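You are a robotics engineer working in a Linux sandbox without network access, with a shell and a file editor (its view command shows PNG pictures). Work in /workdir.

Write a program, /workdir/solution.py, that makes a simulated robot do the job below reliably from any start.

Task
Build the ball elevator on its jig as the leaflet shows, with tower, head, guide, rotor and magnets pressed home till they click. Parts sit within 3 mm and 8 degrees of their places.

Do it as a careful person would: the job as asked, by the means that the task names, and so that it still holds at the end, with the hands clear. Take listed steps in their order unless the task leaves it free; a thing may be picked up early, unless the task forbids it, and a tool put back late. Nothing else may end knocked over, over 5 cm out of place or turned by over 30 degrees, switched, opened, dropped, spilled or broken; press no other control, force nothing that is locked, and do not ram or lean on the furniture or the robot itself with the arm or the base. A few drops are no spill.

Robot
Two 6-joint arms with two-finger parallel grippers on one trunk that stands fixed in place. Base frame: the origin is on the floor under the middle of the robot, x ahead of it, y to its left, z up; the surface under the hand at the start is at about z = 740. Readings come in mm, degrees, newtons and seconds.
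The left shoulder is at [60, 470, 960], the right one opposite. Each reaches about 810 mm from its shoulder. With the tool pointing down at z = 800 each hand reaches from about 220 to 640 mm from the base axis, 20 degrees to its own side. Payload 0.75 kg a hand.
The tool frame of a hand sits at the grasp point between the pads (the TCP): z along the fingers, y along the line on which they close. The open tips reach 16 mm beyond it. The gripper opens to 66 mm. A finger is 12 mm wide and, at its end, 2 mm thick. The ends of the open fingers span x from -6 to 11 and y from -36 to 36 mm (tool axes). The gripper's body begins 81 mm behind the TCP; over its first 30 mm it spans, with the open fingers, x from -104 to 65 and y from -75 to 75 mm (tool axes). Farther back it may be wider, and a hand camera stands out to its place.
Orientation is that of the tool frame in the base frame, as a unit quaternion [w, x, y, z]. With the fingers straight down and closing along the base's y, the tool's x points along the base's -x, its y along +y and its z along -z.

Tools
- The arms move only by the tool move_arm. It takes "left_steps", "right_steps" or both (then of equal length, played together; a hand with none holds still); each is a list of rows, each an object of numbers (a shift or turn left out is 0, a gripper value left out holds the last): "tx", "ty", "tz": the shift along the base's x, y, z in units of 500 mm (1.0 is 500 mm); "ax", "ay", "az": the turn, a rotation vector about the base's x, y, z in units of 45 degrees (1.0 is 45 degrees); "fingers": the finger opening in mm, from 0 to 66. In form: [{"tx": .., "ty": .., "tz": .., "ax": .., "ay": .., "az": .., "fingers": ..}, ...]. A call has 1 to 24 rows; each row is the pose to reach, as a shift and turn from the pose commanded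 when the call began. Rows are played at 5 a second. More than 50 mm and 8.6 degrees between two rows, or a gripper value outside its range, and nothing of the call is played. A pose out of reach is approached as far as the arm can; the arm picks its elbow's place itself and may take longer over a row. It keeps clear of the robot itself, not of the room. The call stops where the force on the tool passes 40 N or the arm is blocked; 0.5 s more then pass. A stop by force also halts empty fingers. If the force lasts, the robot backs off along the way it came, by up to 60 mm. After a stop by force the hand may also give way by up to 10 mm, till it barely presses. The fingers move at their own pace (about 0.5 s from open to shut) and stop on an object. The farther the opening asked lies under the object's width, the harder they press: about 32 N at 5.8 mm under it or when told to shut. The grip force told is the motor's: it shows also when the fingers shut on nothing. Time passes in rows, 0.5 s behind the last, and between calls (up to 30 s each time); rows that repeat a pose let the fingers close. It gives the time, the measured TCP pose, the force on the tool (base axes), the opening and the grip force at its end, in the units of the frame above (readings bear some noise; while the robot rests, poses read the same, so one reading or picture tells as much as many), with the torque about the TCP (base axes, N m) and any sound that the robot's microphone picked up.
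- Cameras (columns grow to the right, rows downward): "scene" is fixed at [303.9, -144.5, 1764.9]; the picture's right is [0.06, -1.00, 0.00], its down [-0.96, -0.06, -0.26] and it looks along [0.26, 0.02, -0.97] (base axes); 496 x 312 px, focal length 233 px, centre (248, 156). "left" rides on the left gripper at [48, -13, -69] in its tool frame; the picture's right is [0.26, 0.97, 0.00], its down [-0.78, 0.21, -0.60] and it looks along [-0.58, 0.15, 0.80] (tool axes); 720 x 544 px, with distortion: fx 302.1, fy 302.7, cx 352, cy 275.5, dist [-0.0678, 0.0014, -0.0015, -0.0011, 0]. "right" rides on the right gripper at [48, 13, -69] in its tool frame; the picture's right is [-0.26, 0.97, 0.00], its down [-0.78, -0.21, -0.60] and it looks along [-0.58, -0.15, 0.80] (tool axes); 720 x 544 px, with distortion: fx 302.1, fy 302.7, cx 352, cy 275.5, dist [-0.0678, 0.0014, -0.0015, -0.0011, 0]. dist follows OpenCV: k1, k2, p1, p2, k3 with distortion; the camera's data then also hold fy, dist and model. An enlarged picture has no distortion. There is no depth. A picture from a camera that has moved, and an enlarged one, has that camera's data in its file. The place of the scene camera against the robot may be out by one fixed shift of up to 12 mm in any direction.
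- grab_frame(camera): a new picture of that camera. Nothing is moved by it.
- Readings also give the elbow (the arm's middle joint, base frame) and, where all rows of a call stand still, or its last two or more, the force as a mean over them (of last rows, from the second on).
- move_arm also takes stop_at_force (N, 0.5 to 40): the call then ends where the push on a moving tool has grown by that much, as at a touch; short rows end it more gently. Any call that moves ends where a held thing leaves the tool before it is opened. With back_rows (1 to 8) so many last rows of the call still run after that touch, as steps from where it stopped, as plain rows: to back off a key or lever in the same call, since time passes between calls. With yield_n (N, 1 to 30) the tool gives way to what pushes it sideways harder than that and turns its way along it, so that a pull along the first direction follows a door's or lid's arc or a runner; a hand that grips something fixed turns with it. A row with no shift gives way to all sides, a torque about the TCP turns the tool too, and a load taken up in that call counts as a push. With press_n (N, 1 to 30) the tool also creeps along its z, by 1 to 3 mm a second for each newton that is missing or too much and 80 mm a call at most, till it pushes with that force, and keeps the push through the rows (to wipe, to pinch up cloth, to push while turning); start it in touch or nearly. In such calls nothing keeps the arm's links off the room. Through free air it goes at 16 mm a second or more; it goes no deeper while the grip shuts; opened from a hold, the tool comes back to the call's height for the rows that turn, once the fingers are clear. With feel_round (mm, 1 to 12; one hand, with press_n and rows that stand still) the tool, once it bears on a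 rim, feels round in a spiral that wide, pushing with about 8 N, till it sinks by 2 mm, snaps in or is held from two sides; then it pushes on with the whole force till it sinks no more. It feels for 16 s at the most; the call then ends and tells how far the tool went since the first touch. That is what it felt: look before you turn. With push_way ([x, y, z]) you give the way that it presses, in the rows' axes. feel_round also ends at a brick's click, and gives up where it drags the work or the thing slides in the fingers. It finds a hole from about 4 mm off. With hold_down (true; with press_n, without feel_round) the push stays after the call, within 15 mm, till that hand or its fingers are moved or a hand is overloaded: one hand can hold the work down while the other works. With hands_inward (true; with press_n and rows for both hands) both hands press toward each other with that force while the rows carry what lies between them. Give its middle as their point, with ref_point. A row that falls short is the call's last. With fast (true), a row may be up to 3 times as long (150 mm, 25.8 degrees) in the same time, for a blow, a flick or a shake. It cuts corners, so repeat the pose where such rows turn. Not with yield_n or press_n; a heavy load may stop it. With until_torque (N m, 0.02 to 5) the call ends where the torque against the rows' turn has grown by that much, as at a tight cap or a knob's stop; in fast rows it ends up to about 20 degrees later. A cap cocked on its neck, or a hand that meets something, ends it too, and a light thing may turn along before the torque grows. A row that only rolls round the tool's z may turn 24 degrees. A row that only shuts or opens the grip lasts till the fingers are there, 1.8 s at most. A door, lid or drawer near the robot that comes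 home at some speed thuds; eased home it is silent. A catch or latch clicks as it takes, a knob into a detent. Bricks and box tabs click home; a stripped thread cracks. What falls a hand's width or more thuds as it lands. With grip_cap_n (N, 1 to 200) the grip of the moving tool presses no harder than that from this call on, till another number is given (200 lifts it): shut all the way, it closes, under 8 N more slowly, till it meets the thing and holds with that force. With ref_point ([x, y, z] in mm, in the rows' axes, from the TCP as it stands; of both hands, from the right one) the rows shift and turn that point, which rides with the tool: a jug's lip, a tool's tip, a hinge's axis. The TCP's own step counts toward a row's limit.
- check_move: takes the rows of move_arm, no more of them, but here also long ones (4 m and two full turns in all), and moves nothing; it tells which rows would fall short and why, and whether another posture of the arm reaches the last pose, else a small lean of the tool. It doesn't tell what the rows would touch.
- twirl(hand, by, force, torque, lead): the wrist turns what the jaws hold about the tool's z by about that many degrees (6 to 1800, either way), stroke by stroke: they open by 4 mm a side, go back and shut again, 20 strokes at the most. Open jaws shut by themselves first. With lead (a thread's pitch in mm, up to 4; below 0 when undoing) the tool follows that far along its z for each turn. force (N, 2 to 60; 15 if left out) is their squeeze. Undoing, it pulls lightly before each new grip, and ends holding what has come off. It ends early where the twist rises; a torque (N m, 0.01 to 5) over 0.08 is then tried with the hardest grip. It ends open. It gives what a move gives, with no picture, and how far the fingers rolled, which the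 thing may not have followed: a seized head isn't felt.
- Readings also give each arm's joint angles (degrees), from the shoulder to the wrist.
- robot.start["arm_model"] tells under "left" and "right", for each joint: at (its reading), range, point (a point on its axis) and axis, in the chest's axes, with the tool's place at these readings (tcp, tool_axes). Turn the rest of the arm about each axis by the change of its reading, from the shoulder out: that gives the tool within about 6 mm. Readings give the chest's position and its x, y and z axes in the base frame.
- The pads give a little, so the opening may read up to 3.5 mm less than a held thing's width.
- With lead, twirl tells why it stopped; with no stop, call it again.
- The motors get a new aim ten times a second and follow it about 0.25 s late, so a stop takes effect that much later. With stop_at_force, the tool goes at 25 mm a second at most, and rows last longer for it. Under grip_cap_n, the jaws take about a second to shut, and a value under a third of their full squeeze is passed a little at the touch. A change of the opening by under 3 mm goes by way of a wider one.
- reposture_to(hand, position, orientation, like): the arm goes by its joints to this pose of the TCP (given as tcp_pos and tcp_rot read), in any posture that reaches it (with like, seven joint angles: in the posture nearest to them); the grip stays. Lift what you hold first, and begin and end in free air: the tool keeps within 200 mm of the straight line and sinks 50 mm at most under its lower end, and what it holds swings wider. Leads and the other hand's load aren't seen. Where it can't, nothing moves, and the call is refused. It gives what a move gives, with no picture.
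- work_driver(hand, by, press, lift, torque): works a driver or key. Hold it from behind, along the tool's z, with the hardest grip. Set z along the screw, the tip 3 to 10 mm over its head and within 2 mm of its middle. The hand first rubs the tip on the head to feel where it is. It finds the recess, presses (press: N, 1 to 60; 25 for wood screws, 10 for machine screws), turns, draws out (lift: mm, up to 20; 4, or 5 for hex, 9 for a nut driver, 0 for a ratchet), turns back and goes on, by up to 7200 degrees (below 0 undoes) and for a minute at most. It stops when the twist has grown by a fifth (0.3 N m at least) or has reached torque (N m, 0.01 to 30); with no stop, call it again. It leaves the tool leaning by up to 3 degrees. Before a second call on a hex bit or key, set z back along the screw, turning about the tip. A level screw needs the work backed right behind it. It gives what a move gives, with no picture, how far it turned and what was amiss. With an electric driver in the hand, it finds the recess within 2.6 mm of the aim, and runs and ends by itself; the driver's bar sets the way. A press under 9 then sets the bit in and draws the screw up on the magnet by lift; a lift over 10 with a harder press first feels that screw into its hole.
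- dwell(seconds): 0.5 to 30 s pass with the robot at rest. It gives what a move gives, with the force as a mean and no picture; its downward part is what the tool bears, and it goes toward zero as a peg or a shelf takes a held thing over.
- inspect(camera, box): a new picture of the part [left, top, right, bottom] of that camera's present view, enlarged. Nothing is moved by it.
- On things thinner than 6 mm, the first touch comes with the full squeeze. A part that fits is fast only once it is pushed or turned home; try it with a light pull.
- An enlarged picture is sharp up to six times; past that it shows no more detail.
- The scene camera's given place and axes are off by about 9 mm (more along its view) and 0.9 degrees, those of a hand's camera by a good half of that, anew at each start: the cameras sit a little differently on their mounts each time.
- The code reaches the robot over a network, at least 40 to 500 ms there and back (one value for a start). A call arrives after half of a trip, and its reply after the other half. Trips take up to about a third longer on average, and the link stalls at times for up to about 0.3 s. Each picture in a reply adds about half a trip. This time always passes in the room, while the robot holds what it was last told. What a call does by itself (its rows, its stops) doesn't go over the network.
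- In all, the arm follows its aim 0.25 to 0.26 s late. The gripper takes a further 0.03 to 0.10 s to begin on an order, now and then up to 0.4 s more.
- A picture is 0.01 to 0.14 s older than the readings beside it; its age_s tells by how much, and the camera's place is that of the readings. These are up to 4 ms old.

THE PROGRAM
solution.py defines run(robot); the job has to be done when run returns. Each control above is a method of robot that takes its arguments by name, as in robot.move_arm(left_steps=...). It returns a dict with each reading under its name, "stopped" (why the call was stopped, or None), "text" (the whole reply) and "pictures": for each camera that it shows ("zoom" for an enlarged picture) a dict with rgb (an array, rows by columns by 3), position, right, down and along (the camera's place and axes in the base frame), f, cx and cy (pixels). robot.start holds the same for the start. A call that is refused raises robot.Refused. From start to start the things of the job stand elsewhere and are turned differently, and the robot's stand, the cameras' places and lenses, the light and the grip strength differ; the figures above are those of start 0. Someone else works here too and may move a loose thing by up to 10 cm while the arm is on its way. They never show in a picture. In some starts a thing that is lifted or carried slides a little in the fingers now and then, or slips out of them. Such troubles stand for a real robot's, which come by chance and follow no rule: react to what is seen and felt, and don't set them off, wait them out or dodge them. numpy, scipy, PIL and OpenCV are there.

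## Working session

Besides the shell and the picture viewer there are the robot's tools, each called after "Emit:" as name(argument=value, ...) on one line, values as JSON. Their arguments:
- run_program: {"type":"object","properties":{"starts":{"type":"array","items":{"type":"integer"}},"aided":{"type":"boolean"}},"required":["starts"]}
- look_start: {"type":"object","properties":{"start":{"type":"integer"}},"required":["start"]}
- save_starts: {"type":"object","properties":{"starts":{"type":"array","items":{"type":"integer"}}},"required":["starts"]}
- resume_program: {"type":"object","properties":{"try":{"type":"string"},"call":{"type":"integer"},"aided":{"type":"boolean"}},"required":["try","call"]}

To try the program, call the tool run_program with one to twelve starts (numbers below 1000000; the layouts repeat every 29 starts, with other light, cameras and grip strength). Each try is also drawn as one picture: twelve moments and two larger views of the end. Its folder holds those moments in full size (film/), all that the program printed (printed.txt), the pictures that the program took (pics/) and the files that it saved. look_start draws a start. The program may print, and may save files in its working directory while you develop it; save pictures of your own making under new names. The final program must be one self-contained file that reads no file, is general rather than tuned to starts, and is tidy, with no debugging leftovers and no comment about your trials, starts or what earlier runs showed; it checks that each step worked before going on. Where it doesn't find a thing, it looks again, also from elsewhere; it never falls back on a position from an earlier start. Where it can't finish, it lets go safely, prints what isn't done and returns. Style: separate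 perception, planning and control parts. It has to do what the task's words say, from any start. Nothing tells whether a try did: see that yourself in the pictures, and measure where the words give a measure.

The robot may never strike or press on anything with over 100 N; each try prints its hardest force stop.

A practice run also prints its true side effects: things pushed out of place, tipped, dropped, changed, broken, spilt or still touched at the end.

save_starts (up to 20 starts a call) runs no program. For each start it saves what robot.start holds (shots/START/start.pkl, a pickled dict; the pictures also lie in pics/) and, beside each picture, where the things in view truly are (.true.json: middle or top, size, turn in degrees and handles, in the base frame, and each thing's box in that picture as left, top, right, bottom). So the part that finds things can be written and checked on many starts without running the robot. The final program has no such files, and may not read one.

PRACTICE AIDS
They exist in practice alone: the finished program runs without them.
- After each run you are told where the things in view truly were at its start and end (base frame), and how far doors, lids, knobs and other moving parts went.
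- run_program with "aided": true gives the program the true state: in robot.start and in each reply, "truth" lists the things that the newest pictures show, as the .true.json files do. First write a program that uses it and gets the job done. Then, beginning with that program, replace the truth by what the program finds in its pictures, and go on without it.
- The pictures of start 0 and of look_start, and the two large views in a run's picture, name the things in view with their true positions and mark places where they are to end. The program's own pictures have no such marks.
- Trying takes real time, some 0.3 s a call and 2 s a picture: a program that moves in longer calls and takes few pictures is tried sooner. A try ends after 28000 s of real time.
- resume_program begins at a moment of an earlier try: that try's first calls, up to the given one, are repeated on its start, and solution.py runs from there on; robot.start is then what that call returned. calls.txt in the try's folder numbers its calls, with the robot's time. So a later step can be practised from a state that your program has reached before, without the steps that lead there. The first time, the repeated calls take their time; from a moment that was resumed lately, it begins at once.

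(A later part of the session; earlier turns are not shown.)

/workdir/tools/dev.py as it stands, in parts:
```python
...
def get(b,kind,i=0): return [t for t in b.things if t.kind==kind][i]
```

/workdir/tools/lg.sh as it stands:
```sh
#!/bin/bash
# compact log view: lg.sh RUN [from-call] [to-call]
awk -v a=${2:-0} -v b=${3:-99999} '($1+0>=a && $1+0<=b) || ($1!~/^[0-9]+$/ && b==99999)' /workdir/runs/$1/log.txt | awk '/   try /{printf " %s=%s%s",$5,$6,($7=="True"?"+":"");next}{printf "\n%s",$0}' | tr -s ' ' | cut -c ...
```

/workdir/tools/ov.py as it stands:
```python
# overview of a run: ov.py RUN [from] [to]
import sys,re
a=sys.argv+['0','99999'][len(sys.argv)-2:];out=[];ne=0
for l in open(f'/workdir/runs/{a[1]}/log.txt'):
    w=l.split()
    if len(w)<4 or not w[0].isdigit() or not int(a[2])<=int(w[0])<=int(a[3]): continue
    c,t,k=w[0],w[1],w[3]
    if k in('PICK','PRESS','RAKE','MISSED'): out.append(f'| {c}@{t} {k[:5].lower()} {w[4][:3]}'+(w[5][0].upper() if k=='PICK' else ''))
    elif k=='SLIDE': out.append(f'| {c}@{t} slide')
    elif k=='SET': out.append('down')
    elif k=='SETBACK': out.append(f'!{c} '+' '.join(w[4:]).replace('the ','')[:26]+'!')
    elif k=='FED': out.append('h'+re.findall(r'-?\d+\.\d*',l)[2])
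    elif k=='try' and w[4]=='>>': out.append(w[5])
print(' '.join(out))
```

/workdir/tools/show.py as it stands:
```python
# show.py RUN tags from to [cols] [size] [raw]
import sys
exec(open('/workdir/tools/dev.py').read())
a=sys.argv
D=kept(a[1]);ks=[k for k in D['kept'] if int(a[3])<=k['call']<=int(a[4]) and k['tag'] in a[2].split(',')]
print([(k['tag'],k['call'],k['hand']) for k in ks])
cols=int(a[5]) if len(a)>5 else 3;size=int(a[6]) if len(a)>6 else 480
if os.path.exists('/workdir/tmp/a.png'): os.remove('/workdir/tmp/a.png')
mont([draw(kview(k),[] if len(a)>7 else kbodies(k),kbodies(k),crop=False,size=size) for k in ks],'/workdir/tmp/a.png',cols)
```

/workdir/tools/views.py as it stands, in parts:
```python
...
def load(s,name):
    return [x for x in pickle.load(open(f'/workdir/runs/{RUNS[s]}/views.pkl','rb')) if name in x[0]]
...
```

Emit:
run_program(starts=[96,127,89,92,93,95,97,100,102,103,104,105])

```text
start 96: the program ran to its end; ended at 1722 s after 1086 calls; force stops 0; side effects: none; picture: runs/053_start96/film.png
truly, at the start (base frame, mm): elevator jig middle [527.0, 19.0, 747.0], turned -164.0 degrees; elevator foot middle [588.0, -385.0, 747.0], turned 77.0 degrees; motor cover middle [546.0, -93.0, 745.0], turned -103.0 degrees; gear motor middle [487.0, -237.0, 752.0], turned -31.0 degrees; elevator tower middle [438.0, -379.0, 776.0], turned 63.0 degrees; chute head middle [364.0, -275.0, 776.0], turned 22.0 degrees; curved ball guide middle [677.0, 301.0, 753.0], turned 75.0 degrees; three-armed rotor middle [459.0, 263.0, 755.0], turned 83.0 degrees; rod magnet middle [550.0, 150.0, 747.0], turned 116.0 degrees; rod magnet middle [411.0, 101.0, 745.0], turned 5.0 degrees; rod magnet middle [366.0, -8.0, 747.0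], turned 116.0 degrees; rotor parts tray middle [435.0, 230.0, 746.0], turned -90.0 degrees; elevator parts tray middle [435.0, -240.0, 749.0], turned -90.0 degrees
truly, at the end (base frame, mm): elevator jig middle [442.0, -10.0, 747.0], turned -95.0 degrees; elevator foot middle [442.0, -10.0, 756.0], turned -94.0 degrees; motor cover middle [439.0, -46.0, 823.0], turned -94.0 degrees; gear motor middle [441.0, -19.0, 826.0], turned 84.0 degrees; elevator tower middle [440.0, -32.0, 790.0], turned -94.0 degrees; chute head middle [442.0, -26.0, 851.0], turned -94.0 degrees; curved ball guide middle [446.0, -10.0, 886.0], turned -93.0 degrees; three-armed rotor middle [443.0, 4.0, 813.0], turned 75.0 degrees; rod magnet middle [442.0, 2.0, 778.0], turned 175.0 degrees; rod magnet middle [402.0, 7.0, 849.0], turned 179.0 degrees; rod magnet middle [483.0, 2.0, 848.0], turned 176.0 degrees; elevator parts tray middle [435.0, -240.0, 749.0], turned -90.0 degrees; rotor parts tray middle [435.0, 229.0, 746.0], turned -90.0 degrees
Starting a step over: the fingers missed the jig
Starting a step over: the magnet didn't go in
[] 2 setbacks; cpu 135 MB 215 real 1767

start 127: the program ran to its end; ended at 1973 s after 1007 calls; force stops 0; side effects: none; picture: runs/053_start127/film.png
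truly, at the start (base frame, mm): elevator jig middle [539.0, -13.0, 747.0], turned -78.0 degrees; elevator foot middle [371.0, -214.0, 751.0], turned -101.0 degrees; motor cover middle [487.0, -356.0, 747.0], turned 90.0 degrees; gear motor middle [487.0, -237.0, 752.0], turned -31.0 degrees; elevator tower middle [335.0, -94.0, 776.0], turned -106.0 degrees; chute head middle [328.0, -20.0, 772.0], turned 36.0 degrees; curved ball guide middle [397.0, 323.0, 754.0], turned 149.0 degrees; three-armed rotor middle [368.0, 221.0, 755.0], turned -51.0 degrees; rod magnet middle [459.0, 97.0, 747.0], turned -3.0 degrees; rod magnet middle [514.0, 126.0, 745.0], turned -3.0 degrees; rod magnet middle [575.0, 171.0, 747.0], turned 59.0 degrees; rotor parts tray middle [432.0, 251.0, 746.0], turned -86.0 degrees; elevator parts tray middle [435.0, -240.0, 749.0], turned -90.0 degrees
truly, at the end (base frame, mm): elevator jig middle [457.0, -36.0, 747.0], turned -85.0 degrees; elevator foot middle [457.0, -37.0, 756.0], turned -85.0 degrees; motor cover middle [460.0, -72.0, 823.0], turned -85.0 degrees; gear motor middle [457.0, -45.0, 826.0], turned 94.0 degrees; elevator tower middle [459.0, -58.0, 790.0], turned -85.0 degrees; chute head middle [460.0, -51.0, 851.0], turned -85.0 degrees; curved ball guide middle [461.0, -33.0, 885.0], turned -84.0 degrees; three-armed rotor middle [465.0, -20.0, 830.0], turned -171.0 degrees; rod magnet middle [495.0, -16.0, 848.0], turned -39.0 degrees; rod magnet middle [414.0, -26.0, 848.0], turned 9.0 degrees; rod magnet middle [455.0, -25.0, 778.0], turned -175.0 degrees; elevator parts tray middle [435.0, -240.0, 749.0], turned -90.0 degrees; rotor parts tray middle [433.0, 250.0, 746.0], turned -86.0 degrees
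Starting a step over: the magnet didn't go in
[] 1 setbacks; cpu 124 MB 214 real 1876

start 89: the program ran to its end; ended at 1450 s after 930 calls; force stops 0; side effects: none; picture: runs/053_start89/film.png
truly, at the start (base frame, mm): elevator jig middle [424.0, -82.0, 747.0], turned 15.0 degrees; elevator foot middle [377.0, -298.0, 751.0], turned -86.0 degrees; motor cover middle [300.0, -192.0, 745.0], turned 56.0 degrees; gear motor middle [487.0, -337.0, 752.0], turned -30.0 degrees; elevator tower middle [581.0, -303.0, 776.0], turned 82.0 degrees; chute head middle [281.0, -359.0, 772.0], turned 6.0 degrees; curved ball guide middle [594.0, -108.0, 753.0], turned -41.0 degrees; three-armed rotor middle [523.0, 390.0, 751.0], turned -109.0 degrees; rod magnet middle [298.0, -34.0, 747.0], turned 41.0 degrees; rod magnet middle [555.0, 1.0, 747.0], turned 95.0 degrees; rod magnet middle [593.0, 36.0, 747.0], turned -62.0 degrees; rotor parts tray middle [412.0, 118.0, 746.0], turned -89.0 degrees; elevator parts tray middle [435.0, -340.0, 749.0], turned -90.0 degrees
truly, at the end (base frame, mm): elevator jig middle [401.0, -87.0, 747.0], turned 80.0 degrees; elevator foot middle [401.0, -87.0, 756.0], turned 80.0 degrees; motor cover middle [408.0, -51.0, 823.0], turned 80.0 degrees; gear motor middle [403.0, -78.0, 826.0], turned -101.0 degrees; elevator tower middle [405.0, -66.0, 790.0], turned 80.0 degrees; chute head middle [402.0, -72.0, 851.0], turned 81.0 degrees; curved ball guide middle [396.0, -88.0, 885.0], turned 80.0 degrees; three-armed rotor middle [399.0, -101.0, 813.0], turned -102.0 degrees; rod magnet middle [439.0, -108.0, 848.0], turned 144.0 degrees; rod magnet middle [359.0, -96.0, 848.0], turned 1.0 degrees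; rod magnet middle [400.0, -99.0, 778.0], turned -9.0 degrees; elevator parts tray middle [437.0, -340.0, 749.0], turned -90.0 degrees
[] 0 setbacks; cpu 114 MB 227 real 1530

start 92: the program ran to its end; ended at 1504 s after 848 calls; force stops 0; side effects: none; picture: runs/053_start92/film.png
truly, at the start (base frame, mm): elevator jig middle [460.0, 10.0, 747.0], turned -81.0 degrees; elevator foot middle [308.0, 31.0, 747.0], turned 117.0 degrees; motor cover middle [351.0, -56.0, 745.0], turned 175.0 degrees; gear motor middle [437.0, -237.0, 752.0], turned -30.0 degrees; elevator tower middle [232.0, -324.0, 776.0], turned -78.0 degrees; chute head middle [524.0, -263.0, 772.0], turned 40.0 degrees; curved ball guide middle [368.0, 367.0, 755.0], turned 26.0 degrees; three-armed rotor middle [328.0, 192.0, 755.0], turned -104.0 degrees; rod magnet middle [520.0, 500.0, 747.0], turned 29.0 degrees; rod magnet middle [554.0, 422.0, 747.0], turned 113.0 degrees; rotor parts tray middle [351.0, 239.0, 746.0], turned -97.0 degrees; elevator parts tray middle [385.0, -240.0, 749.0], turned -90.0 degrees; ball elevator leaflet middle [754.0, -60.0, 873.0], turned -94.0 degrees
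truly, at the end (base frame, mm): elevator jig middle [440.0, -41.0, 747.0], turned -82.0 degrees; elevator foot middle [440.0, -41.0, 756.0], turned -82.0 degrees; motor cover middle [445.0, -76.0, 823.0], turned -82.0 degrees; elevator tower middle [443.0, -62.0, 790.0], turned -82.0 degrees; chute head middle [443.0, -56.0, 851.0], turned -82.0 degrees; curved ball guide middle [444.0, -39.0, 886.0], turned -82.0 degrees; three-armed rotor middle [447.0, -24.0, 831.0], turned -169.0 degrees; rod magnet middle [437.0, -28.0, 778.0], turned 8.0 degrees; rod magnet middle [397.0, -33.0, 849.0], turned -171.0 degrees; rod magnet middle [477.0, -19.0, 849.0], turned -171.0 degrees; rotor parts tray middle [351.0, 239.0, 746.0], turned -97.0 degrees; elevator parts tray middle [385.0, -240.0, 749.0], turned -90.0 degrees
Starting a step over: the jig has been moved
[] 1 setbacks; cpu 93 MB 225 real 1518

start 93: the program ran to its end; ended at 1957 s after 1109 calls; force stops 0; side effects: none; picture: runs/053_start93/film.png
truly, at the start (base frame, mm): elevator jig middle [544.0, 32.0, 747.0], turned 2.0 degrees; elevator foot middle [461.0, -397.0, 747.0], turned 31.0 degrees; motor cover middle [445.0, -234.0, 749.0], turned 145.0 degrees; gear motor middle [478.0, -211.0, 752.0], turned -30.0 degrees; elevator tower middle [576.0, -102.0, 776.0], turned -111.0 degrees; chute head middle [351.0, -49.0, 772.0], turned 125.0 degrees; curved ball guide middle [308.0, 33.0, 753.0], turned -167.0 degrees; three-armed rotor middle [597.0, 365.0, 751.0], turned -92.0 degrees; rod magnet middle [417.0, 186.0, 751.0], turned -102.0 degrees; rod magnet middle [469.0, 234.0, 751.0], turned -107.0 degrees; rod magnet middle [535.0, 292.0, 751.0], turned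 -159.0 degrees; rotor parts tray middle [431.0, 251.0, 746.0], turned -93.0 degrees; elevator parts tray middle [427.0, -214.0, 749.0], turned -89.0 degrees
truly, at the end (base frame, mm): elevator jig middle [444.0, 42.0, 747.0], turned 86.0 degrees; elevator foot middle [444.0, 42.0, 756.0], turned 86.0 degrees; motor cover middle [447.0, 78.0, 823.0], turned 85.0 degrees; gear motor middle [445.0, 50.0, 826.0], turned -96.0 degrees; elevator tower middle [445.0, 63.0, 790.0], turned 85.0 degrees; chute head middle [443.0, 56.0, 851.0], turned 85.0 degrees; curved ball guide middle [439.0, 39.0, 885.0], turned 85.0 degrees; three-armed rotor middle [433.0, 27.0, 830.0], turned -2.0 degrees; rod magnet middle [402.0, 29.0, 848.0], turned 2.0 degrees; rod magnet middle [483.0, 23.0, 848.0], turned -18.0 degrees; rod magnet middle [443.0, 30.0, 778.0], turned 60.0 degrees; rotor parts tray middle [431.0, 251.0, 746.0], turned -93.0 degrees; elevator parts tray middle [427.0, -214.0, 749.0], turned -89.0 degrees
[] 0 setbacks; cpu 130 MB 212 real 1885

start 95: the program ran to its end; ended at 1322 s after 796 calls; force stops 0; side effects: none; picture: runs/053_start95/film.png
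truly, at the start (base frame, mm): elevator jig middle [568.0, -97.0, 747.0], turned -6.0 degrees; elevator foot middle [584.0, -261.0, 747.0], turned 83.0 degrees; motor cover middle [524.0, -416.0, 743.0], turned -173.0 degrees; gear motor middle [487.0, -287.0, 752.0], turned -30.0 degrees; elevator tower middle [289.0, -141.0, 776.0], turned -122.0 degrees; chute head middle [384.0, -264.0, 776.0], turned 179.0 degrees; curved ball guide middle [364.0, -143.0, 753.0], turned 179.0 degrees; three-armed rotor middle [334.0, -19.0, 751.0], turned 161.0 degrees; rod magnet middle [424.0, 123.0, 751.0], turned -16.0 degrees; rod magnet middle [574.0, 27.0, 747.0], turned -120.0 degrees; rod magnet middle [353.0, 290.0, 751.0], turned -116.0 degrees; elevator parts tray middle [435.0, -290.0, 749.0], turned -90.0 degrees; rotor parts tray middle [389.0, 197.0, 746.0], turned -76.0 degrees; ball elevator leaflet middle [793.0, -137.0, 873.0], turned -84.0 degrees
truly, at the end (base frame, mm): elevator jig middle [447.0, -49.0, 747.0], turned -86.0 degrees; elevator foot middle [446.0, -49.0, 756.0], turned -86.0 degrees; motor cover middle [449.0, -85.0, 823.0], turned -86.0 degrees; gear motor middle [447.0, -58.0, 826.0], turned 93.0 degrees; elevator tower middle [448.0, -71.0, 790.0], turned -86.0 degrees; chute head middle [449.0, -64.0, 851.0], turned -86.0 degrees; curved ball guide middle [451.0, -48.0, 886.0], turned -86.0 degrees; three-armed rotor middle [446.0, -35.0, 813.0], turned 96.0 degrees; rod magnet middle [487.0, -32.0, 849.0], turned -1.0 degrees; rod magnet middle [405.0, -36.0, 849.0], turned 1.0 degrees; rod magnet middle [446.0, -37.0, 778.0], turned -180.0 degrees; elevator parts tray middle [435.0, -290.0, 749.0], turned -90.0 degrees; rotor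 parts tray middle [389.0, 197.0, 746.0], turned -76.0 degrees
[] 0 setbacks; cpu 89 MB 214 real 1381

start 97: the program ran to its end; ended at 1476 s after 959 calls; force stops 0; side effects: none; picture: runs/053_start97/film.png
truly, at the start (base frame, mm): elevator jig middle [468.0, -75.0, 747.0], turned -153.0 degrees; elevator foot middle [434.0, -292.0, 751.0], turned -57.0 degrees; motor cover middle [342.0, -405.0, 745.0], turned 84.0 degrees; gear motor middle [537.0, -287.0, 752.0], turned -31.0 degrees; elevator tower middle [610.0, -395.0, 776.0], turned -132.0 degrees; chute head middle [635.0, -72.0, 772.0], turned -31.0 degrees; curved ball guide middle [543.0, 396.0, 753.0], turned -84.0 degrees; three-armed rotor middle [474.0, 233.0, 755.0], turned -52.0 degrees; rod magnet middle [655.0, 242.0, 747.0], turned 136.0 degrees; rod magnet middle [669.0, 283.0, 747.0], turned -72.0 degrees; rod magnet middle [338.0, 169.0, 747.0], turned -141.0 degrees; rotor parts tray middle [483.0, 170.0, 746.0], turned -93.0 degrees; elevator parts tray middle [485.0, -290.0, 749.0], turned -90.0 degrees
truly, at the end (base frame, mm): elevator jig middle [449.0, -59.0, 747.0], turned -110.0 degrees; elevator foot middle [449.0, -59.0, 756.0], turned -110.0 degrees; motor cover middle [437.0, -93.0, 823.0], turned -109.0 degrees; gear motor middle [446.0, -68.0, 826.0], turned 69.0 degrees; elevator tower middle [442.0, -80.0, 790.0], turned -109.0 degrees; chute head middle [445.0, -74.0, 851.0], turned -110.0 degrees; curved ball guide middle [454.0, -60.0, 886.0], turned -110.0 degrees; three-armed rotor middle [463.0, -48.0, 831.0], turned 163.0 degrees; rod magnet middle [492.0, -58.0, 849.0], turned 161.0 degrees; rod magnet middle [452.0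, -47.0, 778.0], turned -18.0 degrees; rod magnet middle [415.0, -32.0, 849.0], turned -48.0 degrees; elevator parts tray middle [485.0, -290.0, 749.0], turned -90.0 degrees
Starting a step over: the elevator isn't where it was
[] 1 setbacks; cpu 100 MB 214 real 1541

start 100: the program ran to its end; ended at 2386 s after 1563 calls; force stops 0; side effects: none; picture: runs/053_start100/film.png
truly, at the start (base frame, mm): elevator jig middle [367.0, -54.0, 747.0], turned 29.0 degrees; elevator foot middle [406.0, -275.0, 751.0], turned 5.0 degrees; motor cover middle [352.0, -179.0, 747.0], turned -90.0 degrees; gear motor middle [487.0, -287.0, 752.0], turned -30.0 degrees; elevator tower middle [362.0, -436.0, 776.0], turned -92.0 degrees; chute head middle [437.0, -450.0, 772.0], turned 56.0 degrees; curved ball guide middle [638.0, -87.0, 753.0], turned -79.0 degrees; three-armed rotor middle [384.0, 163.0, 755.0], turned 164.0 degrees; rod magnet middle [636.0, 187.0, 747.0], turned -63.0 degrees; rod magnet middle [534.0, 64.0, 747.0], turned 70.0 degrees; rod magnet middle [511.0, -69.0, 747.0], turned 33.0 degrees; rotor parts tray middle [404.0, 215.0, 746.0], turned -101.0 degrees; elevator parts tray middle [435.0, -290.0, 749.0], turned -90.0 degrees
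truly, at the end (base frame, mm): elevator jig middle [365.0, -42.0, 747.0], turned 59.0 degrees; elevator foot middle [365.0, -42.0, 756.0], turned 59.0 degrees; motor cover middle [384.0, -11.0, 823.0], turned 59.0 degrees; gear motor middle [370.0, -34.0, 826.0], turned -120.0 degrees; elevator tower middle [376.0, -23.0, 790.0], turned 59.0 degrees; chute head middle [371.0, -28.0, 851.0], turned 59.0 degrees; curved ball guide middle [360.0, -42.0, 885.0], turned 59.0 degrees; three-armed rotor middle [349.0, -50.0, 831.0], turned -29.0 degrees; rod magnet middle [392.0, -76.0, 848.0], turned 155.0 degrees; rod magnet middle [359.0, -51.0, 778.0], turned 119.0 degrees; rod magnet middle [358.0, -57.0, 763.0], turned 148.0 degrees; elevator parts tray middle [438.0, -289.0, 749.0], turned -90.0 degrees; rotor parts tray middle [404.0, 215.0, 746.0], turned -101.0 degrees
Starting a step over: the cover has turned in the fingers
Starting a step over: the magnet can't be found
Starting a step over: the magnet can't be found
Starting a step over: the magnet can't be found
['1 magnet not in'] 4 setbacks; cpu 180 MB 255 real 2350

start 102: the program ran to its end; ended at 1409 s after 908 calls; force stops 0; side effects: none; picture: runs/053_start102/film.png
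truly, at the start (base frame, mm): elevator jig middle [464.0, 20.0, 747.0], turned -100.0 degrees; elevator foot middle [410.0, -288.0, 751.0], turned -109.0 degrees; motor cover middle [283.0, -120.0, 745.0], turned 83.0 degrees; gear motor middle [487.0, -237.0, 752.0], turned -31.0 degrees; elevator tower middle [480.0, -389.0, 776.0], turned -148.0 degrees; chute head middle [291.0, -23.0, 772.0], turned 119.0 degrees; curved ball guide middle [526.0, 203.0, 755.0], turned -94.0 degrees; three-armed rotor middle [366.0, 182.0, 755.0], turned 53.0 degrees; rod magnet middle [499.0, 455.0, 747.0], turned -131.0 degrees; rod magnet middle [350.0, 54.0, 747.0], turned 17.0 degrees; rod magnet middle [718.0, 414.0, 747.0], turned -168.0 degrees; rotor parts tray middle [435.0, 230.0, 746.0], turned -90.0 degrees; elevator parts tray middle [435.0, -240.0, 749.0], turned -90.0 degrees
truly, at the end (base frame, mm): elevator jig middle [464.0, 20.0, 747.0], turned -100.0 degrees; elevator foot middle [464.0, 20.0, 756.0], turned -100.0 degrees; motor cover middle [458.0, -16.0, 823.0], turned -100.0 degrees; gear motor middle [463.0, 11.0, 826.0], turned 78.0 degrees; elevator tower middle [461.0, -1.0, 790.0], turned -100.0 degrees; chute head middle [463.0, 4.0, 851.0], turned -100.0 degrees; curved ball guide middle [469.0, 20.0, 886.0], turned -100.0 degrees; three-armed rotor middle [466.0, 34.0, 814.0], turned 61.0 degrees; rod magnet middle [507.0, 28.0, 848.0], turned 171.0 degrees; rotor parts tray middle [440.0, 265.0, 746.0], turned -93.0 degrees; elevator parts tray middle [435.0, -240.0, 749.0], turned -90.0 degrees
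Starting a step over: the magnet didn't go in
[] 1 setbacks; cpu 101 MB 223 real 1585

start 103: the program ran to its end; ended at 1468 s after 945 calls; force stops 0; side effects: none; picture: runs/053_start103/film.png
truly, at the start (base frame, mm): elevator jig middle [475.0, -5.0, 747.0], turned -90.0 degrees; elevator foot middle [621.0, -73.0, 747.0], turned 179.0 degrees; motor cover middle [389.0, -16.0, 745.0], turned -9.0 degrees; gear motor middle [487.0, -237.0, 752.0], turned -30.0 degrees; elevator tower middle [351.0, -404.0, 776.0], turned -88.0 degrees; chute head middle [405.0, -212.0, 776.0], turned -125.0 degrees; curved ball guide middle [393.0, 217.0, 753.0], turned 136.0 degrees; three-armed rotor middle [619.0, 142.0, 751.0], turned 158.0 degrees; rod magnet middle [316.0, 270.0, 747.0], turned -12.0 degrees; rod magnet middle [637.0, 297.0, 747.0], turned -39.0 degrees; rod magnet middle [491.0, 370.0, 747.0], turned 87.0 degrees; rotor parts tray middle [435.0, 230.0, 746.0], turned -90.0 degrees; elevator parts tray middle [435.0, -240.0, 749.0], turned -90.0 degrees
truly, at the end (base frame, mm): elevator jig middle [475.0, -5.0, 747.0], turned -90.0 degrees; elevator foot middle [475.0, -5.0, 756.0], turned -90.0 degrees; motor cover middle [475.0, -41.0, 823.0], turned -89.0 degrees; gear motor middle [475.0, -14.0, 826.0], turned 90.0 degrees; elevator tower middle [475.0, -27.0, 790.0], turned -89.0 degrees; chute head middle [477.0, -20.0, 851.0], turned -89.0 degrees; curved ball guide middle [479.0, -2.0, 885.0], turned -89.0 degrees; three-armed rotor middle [474.0, 9.0, 813.0], turned 77.0 degrees; rod magnet middle [515.0, 12.0, 848.0], turned 175.0 degrees; elevator parts tray middle [435.0, -240.0, 749.0], turned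 -90.0 degrees; rotor parts tray middle [435.0, 230.0, 746.0], turned -90.0 degrees
Starting a step over: the foot didn't go in
[] 1 setbacks; cpu 96 MB 215 real 1594

start 104: the program ran to its end; ended at 1320 s after 764 calls; force stops 0; side effects: none; picture: runs/053_start104/film.png
truly, at the start (base frame, mm): elevator jig middle [475.0, -5.0, 747.0], turned -90.0 degrees; elevator foot middle [397.0, -247.0, 751.0], turned 16.0 degrees; motor cover middle [308.0, -2.0, 745.0], turned -29.0 degrees; gear motor middle [477.0, -231.0, 752.0], turned -30.0 degrees; elevator tower middle [596.0, -357.0, 776.0], turned -55.0 degrees; chute head middle [584.0, 109.0, 772.0], turned -171.0 degrees; curved ball guide middle [291.0, 109.0, 753.0], turned 140.0 degrees; three-armed rotor middle [431.0, 345.0, 755.0], turned 3.0 degrees; rod magnet middle [575.0, 194.0, 747.0], turned 169.0 degrees; rod magnet middle [688.0, 290.0, 747.0], turned 123.0 degrees; rotor parts tray middle [439.0, 312.0, 746.0], turned -92.0 degrees; elevator parts tray middle [425.0, -234.0, 749.0], turned -90.0 degrees
truly, at the end (base frame, mm): elevator jig middle [475.0, -5.0, 747.0], turned -90.0 degrees; elevator foot middle [475.0, -5.0, 756.0], turned -90.0 degrees; motor cover middle [475.0, -41.0, 823.0], turned -90.0 degrees; gear motor middle [475.0, -14.0, 826.0], turned 89.0 degrees; elevator tower middle [475.0, -27.0, 790.0], turned -90.0 degrees; chute head middle [476.0, -20.0, 851.0], turned -90.0 degrees; curved ball guide middle [479.0, -3.0, 885.0], turned -90.0 degrees; three-armed rotor middle [464.0, 10.0, 831.0], turned 0.0 degrees; rod magnet middle [474.0, 7.0, 778.0], turned 176.0 degrees; rod magnet middle [515.0, 10.0, 849.0],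 turned 178.0 degrees; rotor parts tray middle [439.0, 312.0, 746.0], turned -92.0 degrees; elevator parts tray middle [425.0, -234.0, 749.0], turned -90.0 degrees
[] 0 setbacks; cpu 86 MB 213 real 1376

start 105: the program ran to its end; ended at 1436 s after 872 calls; force stops 0; side effects: none; picture: runs/053_start105/film.png
truly, at the start (base frame, mm): elevator jig middle [326.0, -190.0, 747.0], turned -53.0 degrees; elevator foot middle [510.0, -220.0, 747.0], turned -87.0 degrees; motor cover middle [523.0, -374.0, 749.0], turned -122.0 degrees; gear motor middle [487.0, -437.0, 752.0], turned -30.0 degrees; elevator tower middle [283.0, -368.0, 776.0], turned -15.0 degrees; chute head middle [390.0, -590.0, 772.0], turned 170.0 degrees; curved ball guide middle [627.0, -95.0, 753.0], turned -172.0 degrees; three-armed rotor middle [400.0, 41.0, 755.0], turned -65.0 degrees; rod magnet middle [502.0, 210.0, 747.0], turned 176.0 degrees; rod magnet middle [462.0, 121.0, 751.0], turned -37.0 degrees; rod magnet middle [643.0, -327.0, 747.0], turned -113.0 degrees; rotor parts tray middle [435.0, 30.0, 746.0], turned -90.0 degrees; elevator parts tray middle [435.0, -440.0, 749.0], turned -90.0 degrees
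truly, at the end (base frame, mm): elevator jig middle [326.0, -190.0, 747.0], turned -53.0 degrees; elevator foot middle [326.0, -190.0, 756.0], turned -53.0 degrees; motor cover middle [348.0, -219.0, 823.0], turned -52.0 degrees; gear motor middle [332.0, -197.0, 826.0], turned 125.0 degrees; elevator tower middle [339.0, -207.0, 790.0], turned -53.0 degrees; chute head middle [337.0, -202.0, 851.0], turned -53.0 degrees; curved ball guide middle [329.0, -187.0, 886.0], turned -53.0 degrees; three-armed rotor middle [309.0, -185.0, 831.0], turned 37.0 degrees; rod magnet middle [318.0, -180.0, 778.0], turned 41.0 degrees; rod magnet middle [349.0, -154.0, 849.0], turned 36.0 degrees; rod magnet middle [285.0, -204.0, 849.0], turned -146.0 degrees; elevator parts tray middle [435.0, -440.0, 749.0], turned -90.0 degrees; ball rest middle [517.0, 632.0, 744.0], turned 0.0 degrees
Starting a step over: the elevator can't be held
Starting a step over: the elevator can't be held
[] 2 setbacks; cpu 115 MB 244 real 1546
```

```bash
cd /workdir; for s in 100 102 103 105; do python3 tools/ov.py 053_start$s | fold -w 220; echo; done; grep -h audit runs/053_start10[23]/log.txt | grep "audit 7" | tr -s ' '| cut -c1-250; c=$(grep -B60 -m1 "magnet can't be found" runs/053_start100/log.txt >/dev/null; grep "PICK magnet" runs/053_start100/log.txt | tail -1 | awk '{print $1}'); W=330 tools/lg.sh 053_start100 $c $((c+125)) | cut -c1-330
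```

```text
| 170@306 slide | 214@377 pick fooR h0.5 | 257@430 pick towR SNAP h-0.1 | 300@485 pick covR down | 329@535 pick covR h19.2 !374 cover has turned in finger! h20.9 h20.4 h21.3 h21.3 h0.1 | 527@804 pick motR h7.6 h0.1 | 601
@898 pick heaR SNAP h0.9 | 648@959 pick guiR down | 680@1016 pick guiR h8.6 SNAP h1.3 | 731@1080 pick rotR SNAP h-2.5 | 798@1183 pick magR SNAP h-4.1 POP | 895@1358 press hea | 923@1397 pick magR SNAP h-2.6 POP SNAP | 98
4@1491 press hea | 1012@1526 pick magL down | 1044@1584 pick magR SNAP h-5.5 !1224 magnet can't be found! !1339 magnet can't be found! !1457 magnet can't be found!

| 174@320 pick fooR h0.7 | 226@395 pick towR SNAP h-0. | 268@450 pick covL h-0.8 | 319@518 pick motR h0.7 | 372@588 pick heaR SNAP h-0.4 | 421@656 pick guiL SNAP h0.1 | 460@709 pick rotL SNAP h-1.3 | 524@803 pick magL h1
.6 h2.8 h3. h7.7 h7.6 !649 magnet didn't go in! down | 684@1017 press hea | 716@1063 pick magL SNAP h-1.5 | 772@1145 pick magL SNAP h-3. | 833@1251 pick magL SNAP h-2.1

| 185@335 pick fooR h2.2 h2.1 h2.1 h2.2 h2.3 h2.3 h2.2 h2.2 !314 foot didn't go in! | 335@510 pick towR SNAP h0.5 | 376@566 pick covR down | 407@623 pick covL h0.5 | 462@699 pick motR h8.8 h1.8 h1.1 | 554@818 pick heaR S
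NAP h1.2 | 599@879 pick guiL down | 632@934 pick guiR SNAP h-0.1 | 676@1006 pick rotL SNAP h-0.7 | 741@1105 pick magL SNAP h-2. | 803@1202 pick magL SNAP h-3.9 | 865@1297 pick magL SNAP h-4.2

| 173@329 pick fooR h0.3 | 219@396 pick towR SNAP h-0.4 | 261@453 pick covR h-0.1 | 317@537 pick motR h-0.2 | 371@610 pick heaR SNAP h0.4 | 414@667 pick guiR SNAP h0.3 | 456@730 pick rotL SNAP h-1.4 | 519@821 pick magL S
NAP h-1.9 | 579@911 pick magL SNAP h-3.4 | 641@1005 pick magR !668 elevator can't be held! down | 703@1126 press hea | 732@1168 pick magR !759 elevator can't be held! down | 803@1318 pick magL SNAP h-2.4

 891 1349 98 audit 7 rot 99 z-0.2 0.2/1 mot -1 z0.1 0.3/1 gui 83 z-0.2 0.6/1 foo 93 z-0.1 0.3/1 mag 70 z0.0 0.0/0 mag 49 z0.0 0.0/0 cov 88 z0.1 0.5/2 mag 63 z0.0 0.0/0 tow 75 z0.0 0.1/1 hea 74 z0.5 0.5/0
 905 1392 101 audit 7 rot 98 z0.0 0.1/1 mot -1 z-0.0 0.1/1 gui 90 z0.2 0.4/0 foo 86 z-0.3 0.5/0 mag 76 z0.0 0.0/0 mag 88 z0.0 0.0/0 cov 96 z0.0 0.1/1 mag 87 z0.0 0.0/0 tow 77 z0.3 0.3/1 hea 86 z0.3 0.3/0
 929 1409 92 audit 7 mot -1 z-0.1 0.2/3 rot 95 z0.1 0.1/1 gui 84 z-0.3 0.5/1 foo 84 z-0.1 0.3/1 mag 70 z0.0 0.0/0 mag -1 z0.0 0.0/0 cov 94 z-0.0 0.4/2 tow 69 z0.1 0.2/1 mag 72 z0.0 0.0/0 hea 76 z0.7 0.7/1
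 942 1450 95 audit 7 mot -1 z-0.3 0.4/3 rot 99 z0.3 0.3/1 gui 95 z0.1 0.3/0 foo 90 z-0.2 0.3/0 mag 83 z0.0 0.0/0 mag 84 z0.0 0.0/0 cov 95 z0.0 0.1/1 tow 79 z0.2 0.2/0 mag 79 z0.0 0.0/0 hea 88 z0.5 0.5/2

1044 1584 116 poses magnet [0.86 0.37 0.36 0.3 0.29]
1044 1584 116 pinpoint magnet 0.86 [0.2, 0.15] [270.44 13.27 740. ] rise -1.20
1044 1584 116 SAVED 1044
1044 1584 118 route magnet 3.62 0.67 2.95 best [0.54 0.58] [ inf 2.95]
1044 1584 119 PICK magnet right [-0.17 0. -0.98] [0. 1. 0.] 10
1049 1602 119 glance magnet 0.86 [-0.55 -0.8 0.04] 0.05 t=1.2,3.2,6.0 t=-.8,-1.4,-1.8 t=-.4,-.8,-1.7
1054 1609 119 glance magnet 0.88 [-0.11 0.01 0.08] 0.03 t=.3,-1.3,-1.2 t=-.9,-.4,-.8
1059 1617 119 gripped magnet 8.80 10 [ 0.4 -0.11 0.96 0.14 -0.04 -0.15] q=96
1061 1619 119 hold magnet 8.80 [ 0.1 -0.4 -0.2 -0.6 0.2 -0.1] q=95
1064 1628 120 hold magnet 8.80 [ 0.2 0. -0.1 -0.2 0.1 -0. ]
1066 1628 120 line up 0.89 [0.1 0.5 0.7] q=97
1069 1634 120 hold magnet 8.80 [ 0.1 0. -0.1 0. 0. 0. ]
1072 1634 121 line up 0.88 [-0.1 0.5 0.6] [ 0.1 -0. -0.2 -0. 0. -0. ] ma2=85 ma0=69 ma1=94
1072 1634 121 STEADY tower 1.55 [-0.77 0. -0.64] [ 0. 0. 36.]
1076 1641 122 line up 0.87 [0.2 0.6 0.4] t=-.8,-.0,.8
1080 1646 123 line up 0.90 [ 0.6 -0. 0.4] t=-.1,.3,.1
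1084 1652 123 gripped tower 41.30 42 [-0.79 -1.02 0.28 0.32 0.03 -0.03]
1087 1653 124 line up 0.90 [0.4 0.7 0.4] t=-.2,-.2,-1.1 e=-.0,-.1,.2 e=-.1,.1,-1.7 0N=3.9/0.9/0.1 0N=2.5/1.4/0.1 0N=1.3/1.6/0.1 0N=-0.9/1.1/0.1 0N=-2.6/0.6/0.1 0N=-3.5/0.8/0.1 0N=-4.2/0.9/0.1 >>=SNAP 0N=-4.9/0.7/0.2
1099 1668 124 FED magnet [ 1. -0.4 -5.5 0.2 -0.5 0. ] 8 2
1107 1683 125 audit 6 mot -1 z-0.1 0.1/3 gui 91 z-0.0 0.2/1 rot 95 z0.3 0.3/0 cov 92 z0.2 0.5/1 hea 83 z0.8 0.8/2 foo 88 z-0.2 0.3/1 mag 76 z0.0 0.0/0 mag 72 z0.0 0.0/0 tow 81 z-0.2 0.2/1
1107 1683 125 in seat? magnet 0.12
1107 1683 125 SAVED 1107
1135 1733 127 clue [ 478. -352. 752.] 0.33 magnet=0.45+
1144 1746 131 poses magnet [0.34 0.33 0.32 0.31 0.31]
1144 1746 131 pinpoint magnet 0.34 [0.2, 0.15] [ 479.64 -361.15 749.03] rise -2.27
1144 1746 132 clue [ 338. -392. 752.] 0.29 magnet=0.33+
1147 1752 132 clue [ 510. -352. 752.] 0.23 magnet=0.27+
1150 1756 132 clue [286. -92. 752.] 0.23 magnet=0.29+
1153 1760 133 clue [422. 120. 752.] 0.22 magnet=0.32+
1156 1763 133 clue [ 542. -392. 752.] 0.20 magnet=0.32+ magnet=0.30+ magnet=0.31+ magnet=0.29+
```

View /workdir/runs/053_start102/film.png

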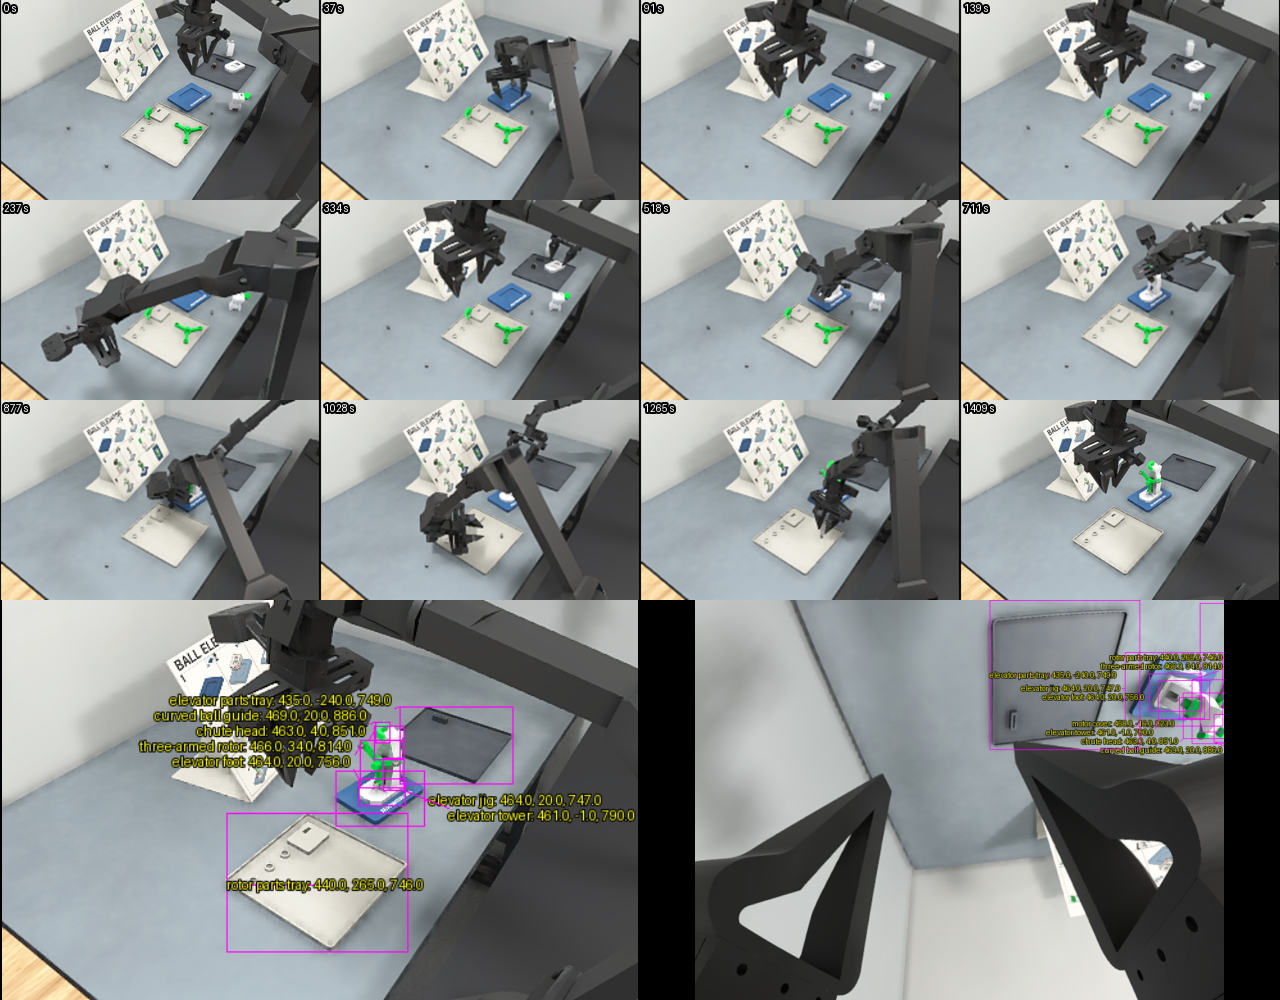

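```bash
cd /workdir; W=330 tools/lg.sh 053_start100 798 880 | cut -c1-330 | tail -17; grep -n "POP\|SNAP" runs/053_start100/log.txt | tr -s ' ' | cut -d: -f2; W=300 tools/lg.sh 053_start100 955 985 | tail -5; grep -n "def relax" -A14 src/60_control.py; grep -n "def grip" -A10 src/60_control.py; grep -n "def ease" -A6 src/60_control.py; cat > tmp/mv.py <<'E'
import pickle,sys,numpy as np
np.set_printoptions(precision=1,suppress=True,linewidth=200)
M=pickle.load(open('/workdir/runs/053_start100/moves.pkl','rb'))
print(type(M[0]), [type(x) for x in M[0]] if not isinstance(M[0],dict) else M[0].keys())
E
python3 tmp/mv.py; sed -n 20,36p tools/debug.py | cut -c1-220
```

```text
 810 1203 75 hold magnet 8.80 [ 1.7 -0.3 0.3 0. -0. 0. ] q=88
 813 1213 76 hold magnet 8.80 [ 0.2 0. -0.2 0. 0. 0. ]
 815 1213 76 line up 0.83 [0.1 0.8 0. ] q=99
 818 1217 77 hold magnet 8.80 [ 0.1 0. -0.2 0. 0. 0. ]
 821 1217 77 line up 0.86 [ 0.1 0.9 -0.2] [-0. -0.1 -0.3 -0.2 0. 0. ] ma2=75 ma0=66 ma1=96
 821 1217 78 STEADY tower 1.53 [-0.64 0. -0.77] [ 0. 0. 36.]
 825 1223 78 line up 0.91 [0.1 0.4 0.2] t=.6,.1,1.2
 829 1228 79 line up 0.87 [0.2 0.3 0.3] t=.2,.0,.7
 833 1235 79 gripped tower 41.30 42 [-0.02 0.29 -0.35 -0.15 0.01 -0.32]
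 836 1236 80 line up 0.82 [ 0.4 0.9 -0.2] t=-1.1,-.4,.2 t=-.6,.2,.2 e=-.4,.1,-.3 e=.1,-.4,-1.5 0N=4.3/0.6/0.0 0N=3.7/0.5/-0.1 0N=3.2/0.3/-0.1 0N=2.8/0.3/-0.1 2N=1.0/0.5/-0.1 2N=-1.1/0.6/-0.1 1N=-2.2/0.1/-0.1 1N=-3.0/0.4/-0.0 1N=-3.6/0.5/0.0 >>=SNAP 1N=-4.0/0.7/0.1
 851 1255 80 FED magnet [-1. -0.1 -4.1 -0.1 0.3 -0.1] 5 0 >>=POP
 861 1276 82 audit 4 mot -1 z-0.6 0.6/6 gui 84 z0.1 0.2/0 rot 97 z0.5 0.5/1 cov 92 z0.3 0.6/1 hea 83 z1.5 1.5/5 mag 40 z4.4 4.4/13 foo 87 z-0.1 0.5/1 tow 80 z-0.3 0.3/1
 878 1322 87 audit 4 mot -1 z-0.8 0.9/6 gui 93 z-0.1 0.4/1 rot 97 z0.7 0.7/1 cov 97 z0.1 0.5/0 hea 89 z1.3 1.4/6 mag 35 z7.2 7.4/7 foo 96 z-0.3 0.4/0 tow 84 z0.2 0.2/1
 878 1322 88 in seat? magnet 0.27
 878 1322 88 in seat? magnet 0.21
 878 1322 88 in seat? magnet 0.24

 291 470 41 try >> SNAP
 640 948 59 try >> SNAP
 723 1070 65 try >> SNAP
 787 1163 71 try >> SNAP
 850 1254 80 try >> SNAP
 853 1257 80 try >> POP
 972 1468 102 try >> SNAP
 974 1470 102 try >> POP
 975 1471 102 try >> SNAP
1098 1667 124 try >> SNAP
 984 1491 104 in seat? magnet 0.11
 984 1491 104 in seat? magnet 0.12
 984 1491 104 SAVED 984
 984 1491 104 PRESS head [1.28 1.14]

186:    def relax(self, arm):
187-        """Takes all strain out of the joints."""
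188-        if np.abs(arm.aim - arm.resting_aim(arm.q)).max() > 0.15:
189-            self.ease({arm: arm.resting_aim(arm.q)})
190-
191-    def slide(self, arm, tool, speed=60.0, free=True):
192-        """Takes the tool to a pose along a straight line."""
193-        path = straight(arm.limb, arm.tool, tool)
194-        if np.abs(np.diff(path, axis=0)).max() > 15 or arm.limb.room(path).min() < -8:
195-            raise Setback("the %s arm can't go straight there" % arm.hand)
196-        self.follow(arm, path, speed, free=free, **FINELY)
197-
198-    def haul(self, arm, tools):
199-        """Takes the tool through these poses against a steady drag, leaning into it as far as it lags, while the fingers hold."""
200-        lead, opening = np.zeros(6), arm.opening
223:    def grip(self, arm, opening, **options):
224-        self.play({arm: [arm.aim] * 2}, float(np.clip(opening, 0, WIDE_OPEN)), **options)
225-
226-    def look(self, arm, target=None, radius=None):
227-        """A picture from the arm's camera: all that it sees, or enlarged round a ball."""
228-        lens, size = arm.lens, arm.picture_size
229-        middle, half = size / 2, size / 2
230-        if radius is not None:
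231-            local = apply(inverse(arm.limb.camera(arm.reading)), target)
232-            flat = local[:2] / max(local[2], 1.0)
233-            shrink = 1 + lens["dist"][0] * min(flat @ flat, 3)
182:    def ease(self, aims, rows=1):
183-        """Takes the aims of one arm or both to new ones close by, and stays there for so many rows."""
184-        self.play({arm: [0.15 * arm.aim + 0.85 * aim] + [aim] * rows for arm, aim in aims.items()}, **FINELY)
185-
186-    def relax(self, arm):
187-        """Takes all strain out of the joints."""
188-        if np.abs(arm.aim - arm.resting_aim(arm.q)).max() > 0.15:
<class 'tuple'> [<class 'int'>, <class 'NoneType'>, <class 'dict'>, <class 'dict'>]
    _pickle.dump(dict(kept=_KEPT, **extra), open('kept.pkl', 'wb')); _pickle.dump(_MOVES, open('moves.pkl', 'wb'))
class Spy:
    def __init__(self, robot):
        self._r, self.start, self.Refused, self.truth = robot, robot.start, robot.Refused, []; self.seen = {}
    def __getattr__(self, name):
        def call(**k):
            if _STATE['t'] > LIMIT[0] or _time.time() - _W0 > LIMIT[1]: raise Halt('limit')
            _STATE['calls'] += 1; _signal.setitimer(_signal.ITIMER_VIRTUAL, 90, 5)
            r = getattr(self._r, name)(**k)
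            _STATE['t'] = r.get('t', _STATE['t'])
            if name in ('move_arm', 'dwell'): _MOVES.append((_STATE['calls'], _STATE.get('tag'), k, {a: b for a, b in r.items() if a not in ('pictures', 'text', 'truth')}))
            if r.get('truth'): self.truth = r['truth']; self.seen.update({(t['name'], tuple(t['centre'])): t for t in self.truth})
            for l in r['text'].split('\n'):
                if l.startswith('heard') or r['stopped'] and not l.startswith(('left_', 'right_', 't:', 'chest', 'truth')): log('   try >>', r['heard'].replace(' ', '').upper()) if l.startswith('heard') else log('   >>',
            return r
        return call
def save(obj, name):
```

```bash
cd /workdir; cat > tmp/mv.py <<'E'
import pickle,sys,numpy as np,glob
from scipy.spatial.transform import Rotation as R
np.set_printoptions(precision=1,suppress=True,linewidth=200)
M=pickle.load(open('/workdir/runs/053_start100/moves.pkl','rb'))
for c,_,k,r in M:
    if 848<=c<=855 or 970<=c<=977 or 1097<=c<=1102:
        h='right';rot=R.from_quat(np.roll(r[h+'_tcp_rot'],-1)).as_matrix()
        print(c,{a[0]:(len(v),v[-1].get('fingers')) for a,v in k.items() if 'steps' in a},np.array(r[h+'_tcp_pos']),r[h+'_gripper_width'],'y',(rot[:,1]*10).round(),'z',(rot[:,2]*10).round(),np.array(r['left_tcp_pos']),r['left_gripper_width'],r.get('heard'))
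E
python3 tmp/mv.py; grep "PICK magnet\|gripped magnet" runs/053_start100/log.txt | tr -s ' '; grep -c POP runs/053_*/log.txt runs/049_*/log.txt | grep -v :0; OMP_NUM_THREADS=1 timeout 60 python3 tools/show.py 053_start100 line,audit 836 861 2 600 raw
```

```text
848 {'r': (3, None), 'l': (3, None)} [384.4 -79.4 795.2] 8.8 y [-7.  5.  6.] z [ 3.  9. -3.] [377.  -20.7 809.8] 41.3 None
849 {'r': (3, None), 'l': (3, None)} [384.7 -78.9 795.1] 8.8 y [-7.  5.  6.] z [ 3.  9. -3.] [377.1 -20.7 809.8] 41.3 None
850 {'r': (3, None), 'l': (3, None)} [384.8 -78.4 795. ] 8.8 y [-7.  5.  6.] z [ 3.  9. -3.] [377.1 -20.6 809.8] 41.3 snap
851 {'r': (2, None), 'l': (2, None)} [384.6 -78.3 794.9] 8.8 y [-7.  5.  6.] z [ 3.  9. -3.] [377.1 -20.6 809.9] 41.3 None
852 {'r': (2, None)} [384.7 -78.2 795.1] 8.8 y [-7.  5.  6.] z [ 3.  9. -3.] [377.2 -20.6 809.9] 41.3 None
853 {'r': (2, 26.8)} [384.8 -78.2 795.5] 26.6 y [-7.  5.  6.] z [ 3.  9. -3.] [377.2 -20.5 810. ] 41.3 pop
854 {'r': (7, None)} [ 375.7 -116.2  815.6] 26.6 y [-7.  5.  6.] z [ 3.  9. -3.] [377.2 -20.5 810. ] 41.3 None
855 {'l': (2, 59.3)} [ 375.5 -116.3  815.6] 26.6 y [-7.  5.  6.] z [ 3.  9. -3.] [377.3 -20.2 810.1] 59.5 None
970 {'r': (3, None), 'l': (3, None)} [378.2 -78.9 791.2] 8.4 y [ 7. -5. -6.] z [ 2.  9. -5.] [377.4 -20.1 810.1] 41.3 None
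971 {'r': (3, None), 'l': (3, None)} [378.8 -77.8 790.7] 8.4 y [ 7. -5. -6.] z [ 2.  9. -5.] [377.4 -20.1 810.1] 41.3 None
972 {'r': (3, None), 'l': (3, None)} [379.1 -77.1 790.7] 8.4 y [ 7. -5. -6.] z [ 2.  9. -5.] [377.5 -20.1 810.1] 41.3 snap
973 {'r': (2, None), 'l': (2, None)} [378.9 -76.8 790.7] 8.4 y [ 7. -5. -6.] z [ 2.  9. -5.] [377.5 -20.1 810.1] 41.3 None
974 {'r': (2, None)} [378.7 -76.8 790.8] 8.4 y [ 7. -5. -6.] z [ 2.  9. -5.] [377.5 -20.1 810.2] 41.3 pop
975 {'r': (2, 26.4)} [379.  -76.8 791.4] 26.2 y [ 7. -5. -6.] z [ 2.  9. -5.] [377.5 -20.1 810.2] 41.3 snap
976 {'r': (7, None)} [ 374.1 -113.1  816.4] 26.2 y [ 7. -5. -6.] z [ 2.  9. -5.] [377.4 -20.1 810.2] 41.3 None
977 {'l': (2, 59.3)} [ 374.  -113.2  816.4] 26.2 y [ 7. -5. -6.] z [ 2.  9. -5.] [377.4 -20.4 810.6] 59.5 None
1097 {'r': (3, None), 'l': (3, None)} [ 418.  -113.8  856.9] 8.8 y [-2.  1. 10.] z [5. 9. 0.] [379.7 -14.3 803.4] 41.3 None
1098 {'r': (3, None), 'l': (3, None)} [ 418.3 -112.8  857. ] 8.8 y [-2.  1. 10.] z [5. 9. 0.] [379.8 -14.2 803.4] 41.3 snap
1099 {'r': (2, None), 'l': (2, None)} [ 418.6 -112.8  856.8] 8.8 y [-2.  1. 10.] z [5. 9. 0.] [379.8 -14.2 803.5] 41.3 None
1100 {'r': (2, 26.8)} [ 418.7 -112.8  857. ] 26.6 y [-2.  1. 10.] z [5. 9. 0.] [379.7 -14.2 803.5] 41.3 None
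1101 {'r': (7, None)} [ 401.5 -152.6  857.2] 26.6 y [-2.  1. 10.] z [5. 9. 0.] [379.7 -14.2 803.6] 41.3 None
1102 {'l': (2, 59.3)} [ 401.5 -152.6  857.2] 26.6 y [-2.  1. 10.] z [5. 9. 0.] [379.5 -14.4 804.2] 59.5 None
 798 1183 75 PICK magnet right [-0.5 0. -0.87] [0. 1. 0.] 10
 808 1201 75 gripped magnet 8.80 10 [ 0.67 0.18 -0.32 0.04 0.06 -0.02]
 923 1397 95 PICK magnet right [ 0.64 0. -0.77] [0. 1. 0.] 10
 933 1415 96 gripped magnet 8.40 10 [-1.1 0.11 -0.21 -0.12 -0.1 -0.34]
1012 1526 113 PICK magnet left [-0.5 0. -0.87] [0. 1. 0.] 10
1024 1552 114 gripped magnet 8.80 10 [-0.17 -0.05 0.2 0.05 0.14 -0.13]
1044 1584 119 PICK magnet right [-0.17 0. -0.98] [0. 1. 0.] 10
1059 1617 119 gripped magnet 8.80 10 [ 0.4 -0.11 0.96 0.14 -0.04 -0.15]
runs/053_start100/log.txt:2
runs/053_start127/log.txt:1
[('line', 836, 'right'), ('line', 836, 'right'), ('audit', 861, 'left'), ('audit', 861, 'right')]
```

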